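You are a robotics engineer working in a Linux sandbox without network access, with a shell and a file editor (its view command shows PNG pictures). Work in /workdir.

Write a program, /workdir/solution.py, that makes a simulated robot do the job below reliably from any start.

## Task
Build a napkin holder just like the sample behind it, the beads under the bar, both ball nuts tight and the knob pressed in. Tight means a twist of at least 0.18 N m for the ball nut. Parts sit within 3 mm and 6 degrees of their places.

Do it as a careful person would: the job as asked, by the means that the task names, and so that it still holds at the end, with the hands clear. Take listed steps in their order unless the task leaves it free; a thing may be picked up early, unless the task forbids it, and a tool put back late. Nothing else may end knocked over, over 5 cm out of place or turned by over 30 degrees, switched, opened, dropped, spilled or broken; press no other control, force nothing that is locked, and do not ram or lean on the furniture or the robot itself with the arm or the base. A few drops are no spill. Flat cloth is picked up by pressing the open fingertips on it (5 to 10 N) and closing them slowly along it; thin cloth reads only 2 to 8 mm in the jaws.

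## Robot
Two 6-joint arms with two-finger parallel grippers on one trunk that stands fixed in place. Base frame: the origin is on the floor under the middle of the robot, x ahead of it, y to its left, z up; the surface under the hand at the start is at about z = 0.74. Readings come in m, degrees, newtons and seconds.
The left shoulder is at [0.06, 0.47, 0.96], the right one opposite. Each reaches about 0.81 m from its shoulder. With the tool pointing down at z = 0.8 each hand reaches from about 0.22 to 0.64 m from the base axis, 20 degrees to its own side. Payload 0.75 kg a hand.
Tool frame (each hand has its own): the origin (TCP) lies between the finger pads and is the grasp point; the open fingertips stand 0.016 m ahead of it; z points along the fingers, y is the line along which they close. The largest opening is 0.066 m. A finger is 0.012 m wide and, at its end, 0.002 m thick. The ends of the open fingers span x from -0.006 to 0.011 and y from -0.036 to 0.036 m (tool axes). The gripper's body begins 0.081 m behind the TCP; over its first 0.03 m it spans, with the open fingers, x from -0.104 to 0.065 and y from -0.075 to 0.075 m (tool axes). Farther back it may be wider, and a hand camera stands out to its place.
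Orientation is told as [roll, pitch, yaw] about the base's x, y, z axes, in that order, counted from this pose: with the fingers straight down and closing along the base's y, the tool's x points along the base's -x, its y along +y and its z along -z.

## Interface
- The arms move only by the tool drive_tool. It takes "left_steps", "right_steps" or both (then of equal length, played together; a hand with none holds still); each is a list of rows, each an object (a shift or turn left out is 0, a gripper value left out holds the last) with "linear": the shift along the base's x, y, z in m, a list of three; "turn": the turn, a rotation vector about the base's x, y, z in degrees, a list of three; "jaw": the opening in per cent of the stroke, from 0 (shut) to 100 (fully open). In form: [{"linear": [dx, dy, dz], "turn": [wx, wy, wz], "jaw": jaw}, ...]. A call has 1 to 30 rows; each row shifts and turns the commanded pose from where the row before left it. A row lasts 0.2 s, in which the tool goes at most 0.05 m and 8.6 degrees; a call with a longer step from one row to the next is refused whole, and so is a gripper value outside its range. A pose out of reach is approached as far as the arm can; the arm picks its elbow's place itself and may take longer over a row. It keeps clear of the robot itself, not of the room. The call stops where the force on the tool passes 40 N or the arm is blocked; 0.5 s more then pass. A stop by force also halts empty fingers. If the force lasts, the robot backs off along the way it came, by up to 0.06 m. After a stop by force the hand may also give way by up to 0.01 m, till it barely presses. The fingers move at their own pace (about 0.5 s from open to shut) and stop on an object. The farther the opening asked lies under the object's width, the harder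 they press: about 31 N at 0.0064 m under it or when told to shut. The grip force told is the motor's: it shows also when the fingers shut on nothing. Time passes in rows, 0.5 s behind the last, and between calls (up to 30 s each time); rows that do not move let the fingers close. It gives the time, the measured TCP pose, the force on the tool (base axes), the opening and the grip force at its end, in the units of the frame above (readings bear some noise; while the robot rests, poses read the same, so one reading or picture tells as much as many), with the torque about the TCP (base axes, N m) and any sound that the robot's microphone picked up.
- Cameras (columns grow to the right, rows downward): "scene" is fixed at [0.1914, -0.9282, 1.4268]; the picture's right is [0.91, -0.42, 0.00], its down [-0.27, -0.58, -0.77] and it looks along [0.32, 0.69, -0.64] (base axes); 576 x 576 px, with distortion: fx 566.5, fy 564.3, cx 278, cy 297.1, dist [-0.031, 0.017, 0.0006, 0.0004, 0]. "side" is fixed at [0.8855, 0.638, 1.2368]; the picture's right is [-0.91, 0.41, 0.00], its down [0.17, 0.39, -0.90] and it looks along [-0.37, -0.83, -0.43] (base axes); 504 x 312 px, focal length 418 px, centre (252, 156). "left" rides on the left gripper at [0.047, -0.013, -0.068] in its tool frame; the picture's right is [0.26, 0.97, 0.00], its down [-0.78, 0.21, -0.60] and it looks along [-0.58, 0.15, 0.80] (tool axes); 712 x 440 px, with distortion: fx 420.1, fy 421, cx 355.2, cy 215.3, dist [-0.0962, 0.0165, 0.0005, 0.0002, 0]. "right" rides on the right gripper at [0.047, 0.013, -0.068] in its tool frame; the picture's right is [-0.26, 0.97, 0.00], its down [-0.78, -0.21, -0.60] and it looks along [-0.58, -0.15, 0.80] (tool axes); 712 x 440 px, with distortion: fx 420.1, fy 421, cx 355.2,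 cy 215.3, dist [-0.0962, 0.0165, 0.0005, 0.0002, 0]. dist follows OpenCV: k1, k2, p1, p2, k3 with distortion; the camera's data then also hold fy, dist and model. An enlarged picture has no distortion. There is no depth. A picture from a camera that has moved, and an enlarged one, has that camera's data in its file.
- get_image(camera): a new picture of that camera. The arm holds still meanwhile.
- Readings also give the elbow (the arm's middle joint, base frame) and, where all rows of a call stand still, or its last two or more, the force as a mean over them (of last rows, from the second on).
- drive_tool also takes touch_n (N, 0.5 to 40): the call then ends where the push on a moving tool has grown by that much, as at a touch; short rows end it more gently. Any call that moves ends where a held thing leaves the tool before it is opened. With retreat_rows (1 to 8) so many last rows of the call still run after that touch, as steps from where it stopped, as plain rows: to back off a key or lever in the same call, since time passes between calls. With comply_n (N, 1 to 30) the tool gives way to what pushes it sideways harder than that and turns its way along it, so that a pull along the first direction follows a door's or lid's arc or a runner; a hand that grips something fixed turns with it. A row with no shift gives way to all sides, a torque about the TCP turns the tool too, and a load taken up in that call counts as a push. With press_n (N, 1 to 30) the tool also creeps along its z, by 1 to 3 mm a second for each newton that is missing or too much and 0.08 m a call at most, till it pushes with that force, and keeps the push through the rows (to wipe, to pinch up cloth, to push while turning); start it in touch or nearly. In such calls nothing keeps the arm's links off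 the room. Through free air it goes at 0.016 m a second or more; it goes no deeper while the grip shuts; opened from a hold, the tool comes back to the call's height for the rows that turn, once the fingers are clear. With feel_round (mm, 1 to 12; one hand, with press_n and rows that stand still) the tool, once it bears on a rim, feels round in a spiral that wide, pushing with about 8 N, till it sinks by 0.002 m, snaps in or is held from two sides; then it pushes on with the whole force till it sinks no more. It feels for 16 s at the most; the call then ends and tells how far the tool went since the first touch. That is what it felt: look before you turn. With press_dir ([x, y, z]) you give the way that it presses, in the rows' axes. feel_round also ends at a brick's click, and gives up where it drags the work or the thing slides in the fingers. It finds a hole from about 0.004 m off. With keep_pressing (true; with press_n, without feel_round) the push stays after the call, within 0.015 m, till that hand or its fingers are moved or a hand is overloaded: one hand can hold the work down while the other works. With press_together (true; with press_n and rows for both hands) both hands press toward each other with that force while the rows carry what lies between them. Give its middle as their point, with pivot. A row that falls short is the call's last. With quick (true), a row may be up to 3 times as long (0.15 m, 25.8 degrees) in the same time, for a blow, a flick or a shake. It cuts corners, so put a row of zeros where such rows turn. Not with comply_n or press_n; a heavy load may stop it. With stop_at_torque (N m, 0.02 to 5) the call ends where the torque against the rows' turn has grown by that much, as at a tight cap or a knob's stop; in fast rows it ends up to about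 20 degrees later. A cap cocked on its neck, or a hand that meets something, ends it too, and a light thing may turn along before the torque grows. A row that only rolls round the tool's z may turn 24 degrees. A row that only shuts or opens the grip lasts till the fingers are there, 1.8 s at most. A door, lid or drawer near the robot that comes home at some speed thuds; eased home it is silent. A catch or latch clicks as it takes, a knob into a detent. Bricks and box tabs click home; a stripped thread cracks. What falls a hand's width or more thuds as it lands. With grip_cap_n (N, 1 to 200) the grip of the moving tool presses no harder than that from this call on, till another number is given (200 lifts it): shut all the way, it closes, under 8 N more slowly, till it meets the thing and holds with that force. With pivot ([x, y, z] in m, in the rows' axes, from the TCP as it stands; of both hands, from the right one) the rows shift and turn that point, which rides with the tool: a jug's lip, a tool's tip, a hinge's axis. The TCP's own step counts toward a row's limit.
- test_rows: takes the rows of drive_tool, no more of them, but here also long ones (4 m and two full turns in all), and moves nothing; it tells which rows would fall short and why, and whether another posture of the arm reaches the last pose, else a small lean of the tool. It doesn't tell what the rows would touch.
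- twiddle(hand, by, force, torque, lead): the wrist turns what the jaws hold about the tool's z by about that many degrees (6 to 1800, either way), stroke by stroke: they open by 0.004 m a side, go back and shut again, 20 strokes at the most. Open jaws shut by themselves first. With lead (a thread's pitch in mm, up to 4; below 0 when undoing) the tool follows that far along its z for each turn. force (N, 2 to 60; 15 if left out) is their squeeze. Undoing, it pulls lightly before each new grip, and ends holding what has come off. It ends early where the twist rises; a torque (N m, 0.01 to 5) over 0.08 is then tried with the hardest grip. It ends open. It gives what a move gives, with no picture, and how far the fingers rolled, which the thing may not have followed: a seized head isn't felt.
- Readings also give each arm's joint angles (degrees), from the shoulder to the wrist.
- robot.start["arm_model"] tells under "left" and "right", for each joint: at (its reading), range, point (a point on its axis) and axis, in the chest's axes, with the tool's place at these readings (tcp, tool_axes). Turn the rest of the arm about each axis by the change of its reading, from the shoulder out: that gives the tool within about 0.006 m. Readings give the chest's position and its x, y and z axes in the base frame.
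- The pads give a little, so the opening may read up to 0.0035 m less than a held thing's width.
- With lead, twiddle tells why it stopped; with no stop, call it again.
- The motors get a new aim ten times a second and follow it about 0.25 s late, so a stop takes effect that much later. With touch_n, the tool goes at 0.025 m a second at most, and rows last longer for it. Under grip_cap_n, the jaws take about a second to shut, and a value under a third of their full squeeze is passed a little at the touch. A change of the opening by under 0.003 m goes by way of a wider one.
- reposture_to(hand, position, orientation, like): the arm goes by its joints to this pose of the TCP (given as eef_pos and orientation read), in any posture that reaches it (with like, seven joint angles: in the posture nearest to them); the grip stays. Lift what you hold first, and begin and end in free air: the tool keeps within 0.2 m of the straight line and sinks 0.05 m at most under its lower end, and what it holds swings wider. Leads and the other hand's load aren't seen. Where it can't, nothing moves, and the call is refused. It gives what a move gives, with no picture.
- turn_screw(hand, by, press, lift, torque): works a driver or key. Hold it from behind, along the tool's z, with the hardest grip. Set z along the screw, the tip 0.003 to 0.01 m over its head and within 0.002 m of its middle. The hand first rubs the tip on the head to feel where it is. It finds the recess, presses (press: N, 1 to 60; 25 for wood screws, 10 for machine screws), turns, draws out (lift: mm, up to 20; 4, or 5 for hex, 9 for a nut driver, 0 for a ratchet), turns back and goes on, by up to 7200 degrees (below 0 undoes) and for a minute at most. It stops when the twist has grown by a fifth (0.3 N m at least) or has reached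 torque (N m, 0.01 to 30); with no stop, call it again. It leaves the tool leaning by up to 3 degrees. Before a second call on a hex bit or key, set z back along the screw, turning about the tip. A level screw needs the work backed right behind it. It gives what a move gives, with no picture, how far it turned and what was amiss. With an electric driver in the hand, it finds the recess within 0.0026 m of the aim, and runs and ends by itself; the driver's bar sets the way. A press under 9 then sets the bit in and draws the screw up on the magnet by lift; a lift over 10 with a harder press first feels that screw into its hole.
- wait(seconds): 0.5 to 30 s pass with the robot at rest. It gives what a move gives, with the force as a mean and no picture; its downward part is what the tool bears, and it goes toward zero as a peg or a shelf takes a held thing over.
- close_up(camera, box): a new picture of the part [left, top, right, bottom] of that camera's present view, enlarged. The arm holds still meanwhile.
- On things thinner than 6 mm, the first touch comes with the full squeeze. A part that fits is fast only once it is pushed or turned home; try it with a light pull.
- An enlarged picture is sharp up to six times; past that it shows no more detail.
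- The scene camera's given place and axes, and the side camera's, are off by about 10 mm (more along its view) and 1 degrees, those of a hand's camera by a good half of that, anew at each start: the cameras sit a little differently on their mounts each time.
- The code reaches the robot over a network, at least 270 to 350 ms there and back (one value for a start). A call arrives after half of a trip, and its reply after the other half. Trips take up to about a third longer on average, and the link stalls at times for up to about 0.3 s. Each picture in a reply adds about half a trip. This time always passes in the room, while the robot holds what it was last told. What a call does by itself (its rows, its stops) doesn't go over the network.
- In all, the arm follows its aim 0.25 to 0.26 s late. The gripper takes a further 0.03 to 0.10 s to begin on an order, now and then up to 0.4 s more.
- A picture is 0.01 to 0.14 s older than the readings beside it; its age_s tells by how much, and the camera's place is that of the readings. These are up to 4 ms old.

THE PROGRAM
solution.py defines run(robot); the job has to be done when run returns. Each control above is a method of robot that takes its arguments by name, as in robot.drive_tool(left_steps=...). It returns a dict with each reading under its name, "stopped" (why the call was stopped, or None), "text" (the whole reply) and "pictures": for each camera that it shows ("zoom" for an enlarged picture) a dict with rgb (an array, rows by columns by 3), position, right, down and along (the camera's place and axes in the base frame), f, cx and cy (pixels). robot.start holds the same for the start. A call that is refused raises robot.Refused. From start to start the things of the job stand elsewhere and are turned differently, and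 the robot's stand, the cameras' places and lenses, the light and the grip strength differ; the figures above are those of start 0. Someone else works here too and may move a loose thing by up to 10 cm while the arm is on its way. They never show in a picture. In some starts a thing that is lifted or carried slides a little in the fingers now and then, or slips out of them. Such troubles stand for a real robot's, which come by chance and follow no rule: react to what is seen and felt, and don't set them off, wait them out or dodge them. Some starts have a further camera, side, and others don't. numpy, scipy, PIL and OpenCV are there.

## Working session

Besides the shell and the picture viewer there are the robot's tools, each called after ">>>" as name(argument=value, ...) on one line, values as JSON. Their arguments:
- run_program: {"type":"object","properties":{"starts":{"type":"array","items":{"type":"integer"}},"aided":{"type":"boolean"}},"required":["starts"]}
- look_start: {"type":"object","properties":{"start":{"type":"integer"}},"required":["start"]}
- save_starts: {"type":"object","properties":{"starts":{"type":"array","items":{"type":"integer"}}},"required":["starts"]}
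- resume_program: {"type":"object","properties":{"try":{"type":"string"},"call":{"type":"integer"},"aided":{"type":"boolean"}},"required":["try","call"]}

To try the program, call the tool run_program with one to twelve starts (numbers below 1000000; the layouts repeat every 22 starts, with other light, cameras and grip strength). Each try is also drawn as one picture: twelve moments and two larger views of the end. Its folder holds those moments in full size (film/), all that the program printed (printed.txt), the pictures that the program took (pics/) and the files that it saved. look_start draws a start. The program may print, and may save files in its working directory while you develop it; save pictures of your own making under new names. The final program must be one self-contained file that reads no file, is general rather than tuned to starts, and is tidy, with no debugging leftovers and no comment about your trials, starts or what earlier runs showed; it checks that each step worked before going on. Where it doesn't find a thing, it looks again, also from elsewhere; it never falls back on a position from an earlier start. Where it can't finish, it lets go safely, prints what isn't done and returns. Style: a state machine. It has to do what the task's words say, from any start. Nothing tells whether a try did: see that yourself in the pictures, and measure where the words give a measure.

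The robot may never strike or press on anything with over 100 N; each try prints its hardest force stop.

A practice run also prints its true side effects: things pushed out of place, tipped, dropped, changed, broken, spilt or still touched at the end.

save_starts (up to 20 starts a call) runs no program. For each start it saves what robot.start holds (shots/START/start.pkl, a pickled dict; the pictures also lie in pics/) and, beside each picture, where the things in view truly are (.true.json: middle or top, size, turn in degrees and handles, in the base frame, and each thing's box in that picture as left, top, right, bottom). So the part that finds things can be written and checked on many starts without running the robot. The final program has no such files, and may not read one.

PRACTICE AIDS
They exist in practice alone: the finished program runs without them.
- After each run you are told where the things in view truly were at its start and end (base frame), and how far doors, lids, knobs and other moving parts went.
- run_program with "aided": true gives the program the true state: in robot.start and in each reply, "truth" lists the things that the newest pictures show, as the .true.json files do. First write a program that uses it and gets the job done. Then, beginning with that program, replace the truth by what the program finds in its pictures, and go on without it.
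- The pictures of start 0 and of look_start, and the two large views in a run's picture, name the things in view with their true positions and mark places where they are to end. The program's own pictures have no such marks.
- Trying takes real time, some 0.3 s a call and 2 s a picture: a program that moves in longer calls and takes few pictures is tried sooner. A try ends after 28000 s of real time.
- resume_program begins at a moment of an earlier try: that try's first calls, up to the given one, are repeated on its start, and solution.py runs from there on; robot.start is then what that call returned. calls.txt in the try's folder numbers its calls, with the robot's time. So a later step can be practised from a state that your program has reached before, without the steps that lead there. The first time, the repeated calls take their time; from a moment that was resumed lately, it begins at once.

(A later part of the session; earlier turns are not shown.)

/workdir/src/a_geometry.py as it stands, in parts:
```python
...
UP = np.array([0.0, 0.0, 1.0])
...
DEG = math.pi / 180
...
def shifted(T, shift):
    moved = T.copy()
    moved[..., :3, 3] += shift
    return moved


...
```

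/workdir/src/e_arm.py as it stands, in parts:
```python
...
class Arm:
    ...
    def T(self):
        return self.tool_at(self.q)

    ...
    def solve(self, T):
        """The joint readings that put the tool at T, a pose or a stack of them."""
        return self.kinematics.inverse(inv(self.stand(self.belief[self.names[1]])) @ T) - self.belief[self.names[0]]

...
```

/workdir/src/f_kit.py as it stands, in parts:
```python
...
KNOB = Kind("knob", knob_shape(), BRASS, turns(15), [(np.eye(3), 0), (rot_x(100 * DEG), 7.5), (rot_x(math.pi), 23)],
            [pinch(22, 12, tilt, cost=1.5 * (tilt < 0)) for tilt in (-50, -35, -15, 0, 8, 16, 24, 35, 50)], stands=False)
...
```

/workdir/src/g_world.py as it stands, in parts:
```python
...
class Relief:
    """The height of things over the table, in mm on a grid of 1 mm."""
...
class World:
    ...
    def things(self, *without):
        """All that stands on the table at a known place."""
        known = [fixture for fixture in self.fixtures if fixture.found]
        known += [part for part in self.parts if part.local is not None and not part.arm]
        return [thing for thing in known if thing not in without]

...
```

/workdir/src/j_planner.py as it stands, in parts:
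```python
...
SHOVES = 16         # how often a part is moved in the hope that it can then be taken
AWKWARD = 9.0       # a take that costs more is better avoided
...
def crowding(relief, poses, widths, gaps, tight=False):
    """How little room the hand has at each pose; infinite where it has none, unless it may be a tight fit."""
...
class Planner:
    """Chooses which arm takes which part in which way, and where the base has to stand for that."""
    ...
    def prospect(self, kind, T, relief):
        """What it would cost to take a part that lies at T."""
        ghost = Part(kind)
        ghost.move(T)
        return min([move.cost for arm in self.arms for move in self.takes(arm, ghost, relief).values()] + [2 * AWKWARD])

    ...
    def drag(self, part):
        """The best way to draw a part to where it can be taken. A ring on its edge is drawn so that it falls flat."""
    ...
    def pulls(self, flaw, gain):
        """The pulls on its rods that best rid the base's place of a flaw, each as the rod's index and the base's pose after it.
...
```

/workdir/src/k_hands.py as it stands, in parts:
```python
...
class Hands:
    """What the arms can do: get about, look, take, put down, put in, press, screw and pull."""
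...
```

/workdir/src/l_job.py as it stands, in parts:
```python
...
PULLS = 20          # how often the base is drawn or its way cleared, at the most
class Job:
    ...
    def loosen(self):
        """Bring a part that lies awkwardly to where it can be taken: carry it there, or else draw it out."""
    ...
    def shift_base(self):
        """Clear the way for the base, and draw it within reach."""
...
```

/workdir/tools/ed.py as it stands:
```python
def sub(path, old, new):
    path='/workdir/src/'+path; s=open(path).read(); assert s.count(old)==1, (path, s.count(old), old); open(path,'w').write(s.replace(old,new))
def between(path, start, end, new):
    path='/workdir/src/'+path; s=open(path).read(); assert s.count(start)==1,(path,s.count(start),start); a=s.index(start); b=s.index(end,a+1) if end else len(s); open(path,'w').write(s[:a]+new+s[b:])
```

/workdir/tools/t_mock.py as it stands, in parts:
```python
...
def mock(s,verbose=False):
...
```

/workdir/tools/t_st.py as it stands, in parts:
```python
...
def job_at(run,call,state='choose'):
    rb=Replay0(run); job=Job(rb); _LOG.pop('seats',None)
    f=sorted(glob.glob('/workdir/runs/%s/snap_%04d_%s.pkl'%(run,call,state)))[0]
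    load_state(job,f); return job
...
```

```bash
cd /workdir; for f in runs/02[89]_*/out.txt runs/030_*/out.txt; do a=$(grep -A2 "NO ROUTE" $f | grep "NO ROUTE\|PULLS\|LOOSEN" | awk '{print $2,$3,$4}' | cut -c1-16 | tr '\n' ';' | cut -c1-200); [ -n "$a" ] && echo "$(echo $f | cut -c6-18) $a"; done; for r in runs/031_*; do echo $r $(tail -n1 $r/calls.txt); done
```

```text
028_start2202 NO ROUTE collar;LOOSEN collar [0;NO ROUTE collar;LOOSEN collar [0;NO ROUTE collar;LOOSEN collar [0;NO ROUTE collar;LOOSEN collar [0;NO ROUTE collar;
028_start2203 NO ROUTE collar;LOOSEN collar [;
028_start2205 NO ROUTE collar;LOOSEN collar [;NO ROUTE collar;LOOSEN collar [0;
028_start2208 NO ROUTE rail;LOOSEN rail [;NO ROUTE rail;LOOSEN rail [;NO ROUTE rail;LOOSEN rail [;NO ROUTE rail;LOOSEN rail [;NO ROUTE rail;LOOSEN rail [;NO ROUTE rail;LOOSEN rail [;NO ROUTE rail;
028_start2209 NO ROUTE bead;
028_start2212 NO ROUTE rail;LOOSEN rail [;NO ROUTE rail;LOOSEN rail [;NO ROUTE rail;LOOSEN rail [;NO ROUTE rail;LOOSEN rail [;NO ROUTE rail;LOOSEN rail [;NO ROUTE rail;LOOSEN rail [;NO ROUTE rail;LOOSEN rail [;NO R
028_start2214 NO ROUTE collar;LOOSEN collar [0;NO ROUTE collar;LOOSEN collar [0;NO ROUTE collar;LOOSEN collar [0;NO ROUTE collar;LOOSEN collar [0;NO ROUTE collar;LOOSEN collar [0;
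029_start4402 NO ROUTE collar;LOOSEN collar [0;
029_start4408 NO ROUTE ball;PULLS [0, 0,;NO ROUTE ball;PULLS [0, 0];NO ROUTE ball;LOOSEN ball nut;NO ROUTE ball;LOOSEN ball nut;NO ROUTE ball;LOOSEN ball nut;NO ROUTE ball;LOOSEN ball nut;NO ROUTE ball;LOOSEN ball 
029_start4412 NO ROUTE collar;LOOSEN collar [;NO ROUTE collar;LOOSEN collar [;NO ROUTE collar;LOOSEN collar [;NO ROUTE collar;LOOSEN collar [;NO ROUTE collar;LOOSEN collar [;NO ROUTE collar;
029_start4417 NO ROUTE collar;LOOSEN collar [0;
030_start6607 NO ROUTE knob;LOOSEN knob [;NO ROUTE knob;LOOSEN knob [;NO ROUTE knob;LOOSEN knob [;NO ROUTE knob;LOOSEN knob [;NO ROUTE knob;LOOSEN knob [;
030_start6608 NO ROUTE ball;PULLS [0, 0,;NO ROUTE ball;PULLS [1, 1,;NO ROUTE ball;PULLS [0, 0,;NO ROUTE ball;PULLS [1, 1,;NO ROUTE ball;PULLS [0, 0,;
030_start6614 NO ROUTE collar;PULLS [0, 0,;NO ROUTE collar;PULLS [1, 1,;NO ROUTE collar;PULLS [1, 1,;NO ROUTE collar;PULLS [0, 0,;NO ROUTE collar;PULLS [0, 0,;NO ROUTE collar;PULLS [0, 0,;NO ROUTE collar;PULLS [0, 
030_start6618 NO ROUTE collar;LOOSEN collar [0;
030_start6620 NO ROUTE collar;PULLS [1, 1,;NO ROUTE collar;PULLS [1, 1,;NO ROUTE collar;PULLS [1, 1,;NO ROUTE collar;PULLS [0, 1,;NO ROUTE collar;PULLS [1, 1,;NO ROUTE collar;PULLS [1, 1,;NO ROUTE collar;PULLS [0, 
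runs/031_start8801 744 1492.5 s drive_tool
runs/031_start8802 870 1872.1 s drive_tool
runs/031_start8803 845 1724.5 s drive_tool
runs/031_start8804 790 1555.5 s drive_tool
runs/031_start8806 760 1532.3 s drive_tool
runs/031_start8809 879 1778.1 s drive_tool
runs/031_start8810 825 1599.8 s drive_tool
runs/031_start8811 893 1837.7 s drive_tool
runs/031_start8813 988 1990.4 s drive_tool
runs/031_start8815 861 1744.0 s drive_tool
runs/031_start8817 884 1780.0 s drive_tool
runs/031_start8819 899 1787.3 s drive_tool
```

```bash
cd /workdir; for r in 030_start6614 030_start6620; do echo == $r; awk '/NO ROUTE/{f=1} f' runs/$r/out.txt | grep "NO ROUTE\|PULLS\|LOOSEN\|DRAG\|MOVE\|TROUBLE\|\] base" | cut -c1-140 | head -42; ls runs/$r | grep "shift_base" | tr '\n' ' '; done
```

```text
== 030_start6614
[535] NO ROUTE collar
[535] PULLS [0, 0, 1, 1, 1, 1, 1, 1, 1, 1] [-89.34  58.61   0.     0.     0.   -18.  ]
[546] base [ 77.82 -47.6    0.     0.     0.    26.35]
[546] NO ROUTE collar
[546] PULLS [1, 1, 1, 1, 1, 1, 1, 1, 1] [-80.11  53.21   0.     0.     0.   -27.52]
[557] base [ 42.05 -31.14   0.     0.     0.     6.17]
[557] NO ROUTE collar
[557] PULLS [1, 1, 1, 1, 0, 0] [-41.18  33.25   0.     0.     0.    -5.82]
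[567] base [ 18.07 -25.26   0.     0.     0.    -8.49]
[567] NO ROUTE collar
[567] PULLS [0, 0, 0, 1, 1, 0, 0, 0, 1, 1, 0, 0, 1, 1, 1, 1] [ 10.59  10.29   0.     0.     0.   -55.87]
[578] base [  9.55 -16.84   0.     0.     0.    42.84]
[578] NO ROUTE collar
[578] PULLS [0, 0, 0, 1, 1, 1, 1, 0, 0, 0, 1, 1, 1, 1, 1, 1] [-15.37  30.93   0.     0.     0.   -55.11]
[590] base [ 28.73 -36.57   0.     0.     0.    43.93]
[590] NO ROUTE collar
[590] PULLS [0, 0, 0, 1, 1, 1, 1, 0, 0, 1, 1, 1, 1, 1, 1, 1] [-31.76  44.28   0.     0.     0.   -56.52]
[602] base [ 48.62 -56.47   0.     0.     0.    42.84]
[602] NO ROUTE collar
[602] PULLS [0, 0, 1, 1, 1, 1, 1, 1, 1, 1, 1, 1, 1, 1, 1] [-43.6   62.09   0.     0.     0.   -42.74]
[613] base [ 45.98 -74.     0.     0.     0.    33.93]
[613] NO ROUTE collar
[613] PULLS [1, 1, 1, 1, 1, 1, 1, 1, 1, 1] [-46.58  72.     0.     0.     0.   -33.35]
[624] base [ 10.17 -50.55   0.     0.     0.     8.97]
[624] NO ROUTE collar
[624] PULLS [1, 1, 1, 1, 1] [ -5.06  43.57   0.     0.     0.   -16.83]
[635] base [-5.17 -8.73  0.    0.    0.   -7.06]
[635] NO ROUTE collar
[635] PULLS [0] [10.2   5.41  0.    0.    0.    3.17]
[646] base [-1.62 -4.31  0.    0.    0.    1.69]
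[646] NO ROUTE collar
[646] PULLS [0] [-3.59 10.12  0.    0.    0.    3.4 ]
[658] base [ 5.01 -5.56  0.    0.    0.    0.42]
[658] NO ROUTE collar
[658] PULLS [0, 0] [-6.96  5.54  0.    0.    0.    1.68]
[669] base [ 3.99 -3.44  0.    0.    0.   -0.43]
[669] NO ROUTE collar
[669] PULLS [1, 1] [-4.12  2.52  0.    0.    0.   -0.6 ]
[681] base [-1.02 -0.49  0.    0.    0.    0.61]
[681] NO ROUTE collar
[681] LOOSEN collar [0.57 0.05 0.75] [ 0.  1. -0.] None
[681] DRAG left 0.8/4.5 [27.  0.  0.]
snap_0036_shift_base.pkl snap_0535_shift_base.pkl snap_0546_shift_base.pkl snap_0557_shift_base.pkl snap_0567_shift_base.pkl snap_0578_shift_base.pkl snap_0590_shift_base.pkl snap_0602_shift_base.pkl snap_0613_shift_base.pkl snap_0624_shift_base.pkl snap_0635_shift_base.pkl snap_0646_shift_base.pkl snap_0658_shift_base.pkl snap_0669_shift_base.pkl == 030_start6620
[579] NO ROUTE collar
[579] PULLS [1, 1, 1, 1, 1, 1, 1, 1, 1, 1, 1, 1, 1, 0, 0, 1] [-106.14   36.72    0.      0.      0.    -57.62]
[591] base [ 65.89 -25.16   0.     0.     0.    35.36]
[591] NO ROUTE collar
[591] PULLS [1, 1, 1, 1, 1, 1, 1, 1, 1, 0, 0, 1, 1, 1, 1, 1] [-82.81  45.36   0.     0.     0.   -56.38]
[601] base [ 39.41 -56.8    0.     0.     0.    31.43]
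[601] NO ROUTE collar
[601] PULLS [1, 1, 1, 1, 1, 1, 1, 0, 0, 1, 1, 1, 1, 1, 1, 1] [-52.28  98.28   0.     0.     0.   -57.67]
[612] base [ 20.23 -74.37   0.     0.     0.    34.18]
[612] NO ROUTE collar
[612] PULLS [0, 1, 1, 1, 1, 1, 1, 1, 1, 1, 1] [-28.46  86.23   0.     0.     0.   -38.45]
[622] base [ 37.32 -84.98   0.     0.     0.    36.01]
[622] NO ROUTE collar
[622] PULLS [1, 1, 1, 1, 1, 1, 1, 1, 1, 1, 1, 1] [-32.86  83.42   0.     0.     0.   -35.41]
[633] base [  4.03 -60.92   0.     0.     0.    10.97]
[633] NO ROUTE collar
[633] PULLS [1, 1, 1, 1, 1, 1, 1, 1, 1, 0, 1, 1] [-14.52  76.36   0.     0.     0.   -19.03]
[643] base [ 35.91 -64.04   0.     0.     0.     6.7 ]
[643] NO ROUTE collar
[643] PULLS [0, 0, 0, 0, 0, 0, 1, 1, 1, 1] [-37.24  65.61   0.     0.     0.    -7.07]
[655] base [ 18.73 -53.61   0.     0.     0.     9.51]
[655] NO ROUTE collar
[655] PULLS [0, 0, 0, 1, 1, 1] [-12.69  45.1    0.     0.     0.    -5.84]
[666] base [  5.18 -33.83   0.     0.     0.    12.56]
[666] NO ROUTE collar
[666] PULLS [1, 1, 1, 1] [ -9.25  39.99   0.     0.     0.   -14.02]
[677] base [ -1.33 -13.63   0.     0.     0.    -2.98]
[677] NO ROUTE collar
[677] PULLS [0, 0, 0, 0, 0] [25.47 13.    0.    0.    0.    8.58]
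[690] base [ 4.35 -7.01  0.    0.    0.    3.24]
[690] NO ROUTE collar
[690] PULLS [1, 1] [-7.01  5.68  0.    0.    0.   -1.59]
[702] base [-2.13 -0.73  0.    0.    0.   -0.11]
[702] NO ROUTE collar
[702] LOOSEN collar [0.63 0.08 0.74] [ 0.   -0.01  1.  ] None
[702] DRAG left 0.9/9.3 [14.07 79.77  0.  ]
[712] MOVE collar left 1.4/2.1 True [0.64 0.16 0.74] [ 0.29 -0.08  0.84]
[738] MOVE ball nut right 0.0/0.0 True [ 0.34 -0.57  0.77] [ 0.45 -0.11  0.85]
[886] MOVE ball nut right 0.0/0.0 True [ 0.35 -0.44  0.77] [ 0.3  -0.08  0.85]
[988] MOVE knob right 0.0/0.0 True [ 0.34 -0.5   0.76] [ 0.38 -0.1   0.78]
snap_0579_shift_base.pkl snap_0591_shift_base.pkl snap_0601_shift_base.pkl snap_0612_shift_base.pkl snap_0622_shift_base.pkl snap_0633_shift_base.pkl snap_0643_shift_base.pkl snap_0655_shift_base.pkl snap_0666_shift_base.pkl snap_0677_shift_base.pkl snap_0690_shift_base.pkl 
```

```bash
cd /workdir/tools; python3 - <<'E'
from ed import *
between('l_job.py','''        self.way = self.pulls < PULLS and planner.pulls(planner.shortfall, 0.2)''','''    def loosen(self):''','''        return self.unblock

    def unblock(self):
        """No seat can be filled as things stand: get at a part that cannot be taken, or else bring the base nearer to it."""
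        world, planner = self.world, self.planner
        needed = [part for part in world.things(*world.fixtures) if not part.done and part.shoves < SHOVES
                  and any(seat.kind is part.kind for seat in world.stage)]
        self.awkward = [part for part in needed if part.shoves < SHOVES - 6
                        and planner.prospect(part.kind, part.T, Relief(world.things(part))) > AWKWARD]
        self.way = not self.awkward and self.pulls < PULLS and planner.pulls(planner.shortfall, 0.2)
        if self.way:
            self.makeshift = True
            return self.shift_base
        self.awkward = self.awkward or needed
        return self.loosen if self.awkward else self.leave

''')
E
cat > /tmp/c3.py <<'E'
from t_st import *
np.set_printoptions(precision=1,suppress=True,linewidth=160)
for run,call in (('030_start6614',535),('030_start6620',579),('030_start6608',None)):
    if call is None: call=int(sorted(glob.glob('/workdir/runs/%s/snap_*shift_base.pkl'%run))[-5].split('_')[-3])
    job=job_at(run,call,'shift_base'); job.pulls=1
    s=job.unblock(); print(run,call,s.__name__,[(p.kind.name,p.shoves,p.T[:3,3]*1e3) for p in job.awkward])
    if s.__name__=='loosen':
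        p=job.awkward[0]; m=job.planner.drag(p); print(m and (m.arm.hand,m.effort,m.cost,m.shift*1e3))
E
PYTHONPATH=.:$PYTHONPATH python3 /tmp/c3.py 2>&1 | tail; grep -n "STAMINA" ../src/l_job.py | head -2; sed -n 1,200p t_mock.py | head -70
```

```text
030_start6614 535 loosen [('collar', 0, array([574.3,  45.7, 748. ]))]
('left', np.float64(0.758787131835986), np.float64(5.724847393548258), array([27.,  0.,  0.]))
030_start6620 579 loosen [('collar', 0, array([625.3,  78.5, 743.5]))]
('left', np.float64(0.8280779132658878), np.float64(7.911618566070182), array([-14.1,  79.8,   0. ]))
030_start6608 947 shift_base []
6:STAMINA = 150       # how many states may pass without a further part being in place
28:            state = self.leave if self.idle > STAMINA else state
# runs the job on a perfect robot without pictures: finds slips of the pen, unreachable poses and missing routes
from t_plan import *
import types,io
from lib import _LOG
class Mock:
    class Refused(Exception): pass
    def __init__(s,start):
        s.start=start; start=dict(start); start.update({h+k:np.zeros(3) for h in('left','right') for k in('_force','_moment')}); s.last=dict(start); s.t=0; s.count=0; s.job=None; s.cmd={}; s.q={}; s.w={'left':.066,'right':.066}
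    def note(s,*a): pass
    def drive_tool(s,left_steps=None,right_steps=None,**kw):
        h='left' if left_steps else 'right'; rows=left_steps or right_steps; arm=s.job.arms[h=='right']; K=arm.kinematics
        assert 1<=len(rows)<=30
        T=s.cmd.setdefault(h,s.cmd0[h])
        for r in rows:
            st=np.r_[r.get('linear',[0,0,0]),np.array(r.get('turn',[0,0,0]))*DEG]
            assert norm(st[:3])<=.05 and (norm(st[3:])<=8.6*DEG or (norm(st[:3])==0 and norm(st[3:])<=24*DEG)),st
            T=nudged(T,st)
            aim=K.inverse(T)
            if np.isnan(aim).any(): print('OUT OF REACH',s.count)
            else:
                q=s.q.setdefault(h,arm.q); free=aim+arm.sag(q); q=s.q[h]=np.clip(q,free-DEAD_BAND,free+DEAD_BAND)
            if 'jaw' in r:
                w=r['jaw']/100*.066
                if w==0: w=s.object(arm)
                s.w[h]=w
        s.cmd[h]=T; q=s.q[h]
        s.t+=len(rows)*.2+.9; s.count+=1; _LOG['t']=s.t
        Tq=K.forward(q); a=np.zeros(7); a[[0,1,3,4,5,6]]=q/DEG*K.signs
        s.last.update({h+'_joint angles':a,h+'_eef_pos':Tq[:3,3],h+'_orientation':Rotation.from_matrix(Tq[:3,:3]@TOOL_DOWN).as_euler('xyz',degrees=True),h+'_gripper_width':s.w[h],'stopped':None,'time':s.t})
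        return {k:v for k,v in s.last.items() if k.startswith(('left','right','stopped','time'))}|{'text':'snap'}
    def object(s,arm):
        import inspect
        names=[f.function for f in inspect.stack(0)]
        return .005 if 'pull' in names else 0 if 'poke' in names or 'drag' in names else .023 if 'stroke' in names or 'wrench' in names else (arm.held.grasp.width if arm.held else s.job.move.grasp.width)-.0015
def mock(s,verbose=False):
    rb=Mock(Replay(f'014_start{s}').start); job=Job(rb); rb.job=job; W=job.world; B=job.belief; E=job.eyes
    rb.cmd0={a.hand:a.kinematics.forward(a.aim) for a in job.arms}
    B.mean,B.covariance,B.slots,parts=pickle.load(open(f'/workdir/exp/world{s}.pkl','rb'))
    W.lay_out([DARK_SPINDLE,PALE_SPINDLE,PALE_SPINDLE,DARK_SPINDLE]*2)
    for p,(T,i) in zip(W.parts,parts): p.move(T,None if i is None else W.stores[i])
    def look(arm): rb.t+=.8; return types.SimpleNamespace(marks=W.fixtures,missed=[])
    def refind(v,p,r):
        if p.seat: p.move(pose(p.seat.T[:3,3],p.T[:3,:3]),p.seat)
        return True
    E.look=look; E.displays=lambda *a:True; E.refind=refind; E.check_hold=lambda v,a:True; E.find_parts=lambda *a:None; E.review=lambda *a:None; E.scene_views=lambda *a:None
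    def inspect_(v,seat,least=0): seat.part.move(pose(seat.T[:3,3],seat.part.T[:3,:3]),seat); return True
    E.inspect=inspect_; E.confirm=lambda *a:True; E.align=lambda *a:None
    job.hands.stroke=lambda *a:True; job.hands.wrench=lambda *a:.25; job.hands.push=lambda arm,seat:setattr(seat,'fast',True)
    def follow(arm,seat): seat.part.move(pose(seat.T[:3,3]),seat); return True
    E.follow_nut=follow
    _LOG['file']=f=io.StringIO(); _LOG['robot']=rb
    globals()['note_state']=lambda job,state:log('STATE',state.__name__)
    import lib; lib.note_state=globals()['note_state']
    t=time.time()
    try: job.run(job.calibrate)
    finally:
        txt=f.getvalue(); open(f'/tmp/mock{s}.txt','w').write(txt)
    print(s,'time %.0f calls %d cpu %.0f'%(rb.t,rb.count,time.time()-t),'moves',txt.count('MOVE'),'pulls',txt.count('PULLS'),list(dict.fromkeys(l.split('] ',1)[1][:60] for l in txt.split('\n') if 'NO ROUTE' in l or 'TROUBLE' in l or 'LOOSEN' in l or 'DRAG' in l)),file=sys.stderr)
    return job
if __name__=='__main__':
    for s in map(int,sys.argv[1:]): mock(s)
```

```bash
cd /workdir/tools; sed -i 's/E.check_hold=lambda v,a:True;/E.check_hold=lambda v,a:True; E.follow_bar=lambda v:None;/' t_mock.py; (timeout 500 python3 t_mock.py 12 14 20 2>&1 >/dev/null &  timeout 500 python3 t_mock.py 16 18 21 2>&1 >/dev/null; wait) | cut -c1-300
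```

```text
16 time 878 calls 352 cpu 7 moves 22 pulls 0 []
12 time 1179 calls 452 cpu 10 moves 27 pulls 2 ['LOOSEN collar [ 0.57 -0.04  0.74] [0. 0. 1.] 1.94']
18 time 902 calls 361 cpu 7 moves 22 pulls 0 []
14 time 925 calls 365 cpu 9 moves 21 pulls 2 ['LOOSEN collar [0.57 0.05 0.75] [0. 1. 0.] None', 'NO ROUTE collar', 'DRAG left 0.7/7.4 [25.37  9.23  0.  ]']
21 time 846 calls 339 cpu 7 moves 20 pulls 1 []
20 time 899 calls 358 cpu 6 moves 22 pulls 0 []
```

```bash
cd /workdir/tools; cat > /tmp/m2.py <<'E'
import t_mock
from t_mock import *
old=Hands.sink
Hands.sink=lambda self,arm,seat,entry: False if seat.kind is KNOB else old(self,arm,seat,entry)
job=mock(16)
k=job.world.parts[-1]; print(k.T[:3,3], job.world.tray.T[:3,3],job.world.base.T[:3,3],file=sys.stderr)
E
PYTHONPATH=.:$PYTHONPATH python3 /tmp/m2.py 2>&1 | tail -14 | cut -c1-200; grep "STATE\|go " /tmp/mock16.txt | tail -8;  (timeout 500 python3 t_mock.py 3 11 13 2>&1 >/dev/null &  timeout 500 python3 t_mock.py 15 17 19 2>&1 >/dev/null; wait) | cut -c1-300; cat build.sh
```

```text
16 time 1384 calls 582 cpu 9 moves 30 pulls 0 ['TROUBLE the knob does not go in']
[ 0.36 -0.18  0.76] [ 0.42 -0.42  0.76] [ 0.47 -0.16  0.76]
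a ball nut has withstood 0.250 N m
a ball nut has withstood 0.250 N m
the knob does not go in
the knob does not go in
the knob does not go in
the knob does not go in
the knob does not go in
the knob does not go in
the knob does not go in
the knob does not go in
the knob does not go in
Not done: knob
[551] go right [ 0.39 -0.19  1.02] room 18 1 1
[552] STATE choose
[552] STATE carry
[552] go right [ 0.47 -0.16  0.83] room 22 1 1
[577] TROUBLE the knob does not go in
[577] STATE leave
[577] go right [ 0.36 -0.18  0.85] room 15 1 1
[581] go right [ 0.26 -0.57  1.05] room 16 3 1
15 time 1013 calls 384 cpu 9 moves 23 pulls 1 ['LOOSEN collar [0.31 0.25 0.75] [0. 1. 0.] 10.649', 'DRAG left 0.0/2.5 [-27.   0.   0.]']
3 time 1075 calls 421 cpu 12 moves 24 pulls 1 ['LOOSEN rail [ 0.32 -0.38  0.75] [ 0. -0.  1.] None', 'DRAG right 0.1/1.0 [-27.58  23.14   0.  ]', 'LOOSEN collar [ 0.55 -0.02  0.75] [-0.  1. -0.] None', 'DRAG right 0.5/20.9 [ -4.69 -26.59   0.  ]', 'LOOSEN collar [ 0.55 -0.04  0.74] [0. 0. 1.] 1.267'
17 time 952 calls 371 cpu 10 moves 22 pulls 1 ['LOOSEN collar [0.6  0.12 0.75] [0. 1. 0.] None', 'DRAG left 0.9/5.8 [25.37  9.23  0.  ]']
11 time 1060 calls 403 cpu 13 moves 22 pulls 4 []
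19 time 992 calls 393 cpu 11 moves 24 pulls 1 ['LOOSEN collar [0.6  0.22 0.74] [-0. -0.  1.] None', 'DRAG left 3.4/5.5 [-27.58  23.14   0.  ]']
13 time 1010 calls 384 cpu 12 moves 22 pulls 3 []
#!/bin/bash
# build.sh [dev file]: without an argument, the final program
cd /workdir
if [ -z "$1" ]; then cat src/[a-z]_*.py | grep -v "#dbg$" > solution.py; else cat src/[a-z]_*.py src/dev_log.py "$@" > solution.py; fi
python3 -c "import ast;ast.parse(open('/workdir/solution.py').read())"
```

```bash
cd /workdir/tools; grep "LOOSEN\|DRAG\|dragged\|NO ROUTE\|MOVE collar" ../runs/028_start2219/out.txt | cut -c1-150;  grep "LOOSEN\|DRAG\|dragged\|NO ROUTE\|MOVE collar" /tmp/mock19.txt | cut -c1-150; cat > /tmp/m3.py <<'E'
import t_mock
from t_mock import *
old=Planner.drag
def drag(self,part):
    m=old(self,part)
    if m: print('drag',m.effort,m.arm.solve(m.taking)/DEG,m.arm.solve(shifted(m.taking,m.shift))/DEG,m.arm.solve(shifted(m.taking,UP*0.035))/DEG,m.taking[:3,2],crowding(Relief(self.world.things(part)),m.taking[None],0.,0.),file=sys.stderr)
    return m
Planner.drag=drag
mock(19)
E
PYTHONPATH=.:$PYTHONPATH python3 /tmp/m3.py 2>&1 >/dev/null| cut -c1-300
```

```text
[46] LOOSEN collar [0.6  0.22 0.74] [-0. -0.  1.] None
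[46] DRAG left 2.1/3.3 [-76.12  27.7    0.  ]
[515] MOVE collar right 0.2/0.7 True [0.31 0.01 0.74] [ 0.49 -0.12  0.84]
[537] MOVE collar left 0.4/5.1 False [0.6  0.22 0.76] [ 0.33 -0.06  0.74]
[556] MOVE collar right 0.0/0.5 True [ 0.34 -0.06  0.74] [ 0.46 -0.28  0.84]
[18] LOOSEN collar [0.6  0.22 0.74] [-0. -0.  1.] None
[18] DRAG left 3.4/5.5 [-27.58  23.14   0.  ]
[23] dragged [-32.27  27.01  -0.15   0.     0.02  -0.  ] [-27.58  23.14   0.  ] [0. 0. 0.]
[296] MOVE collar right 0.1/0.6 True [0.31 0.01 0.74] [ 0.49 -0.13  0.84]
[310] MOVE collar left 0.1/4.7 False [0.57 0.24 0.74] [0.35 0.   0.76]
[322] MOVE collar right 0.0/0.5 True [0.35 0.   0.76] [ 0.45 -0.28  0.84]
drag 3.4353190324291294 [-13.03  61.05  55.27 -41.61  63.68 101.1 ] [-11.23  54.43  69.17 -44.32  59.8  108.4 ] [-13.03  57.13  55.98 -40.49  65.97  98.58] [-0.   -0.64 -0.77] [5.]
19 time 992 calls 393 cpu 11 moves 24 pulls 1 ['LOOSEN collar [0.6  0.22 0.74] [-0. -0.  1.] None', 'DRAG left 3.4/5.5 [-27.58  23.14   0.  ]']
```

```bash
cd /workdir; tools/build.sh; cp solution.py bak/solution_032_final.py; cp -r src bak/src_032; grep -c "" solution.py; grep -n "log(\|note_\|#dbg" solution.py | head; python3 -c "import solution"; awk 'length>135' solution.py | wc -l
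```

```text
3096
385:            red, green, blue = np.log(self.smooth + 4).transpose(2, 0, 1)
1623:            self.casts[camera].append(np.median(-np.diff(np.log(view.sample(pixels) + 4)), 0) - BOARD_HUES)
0
```

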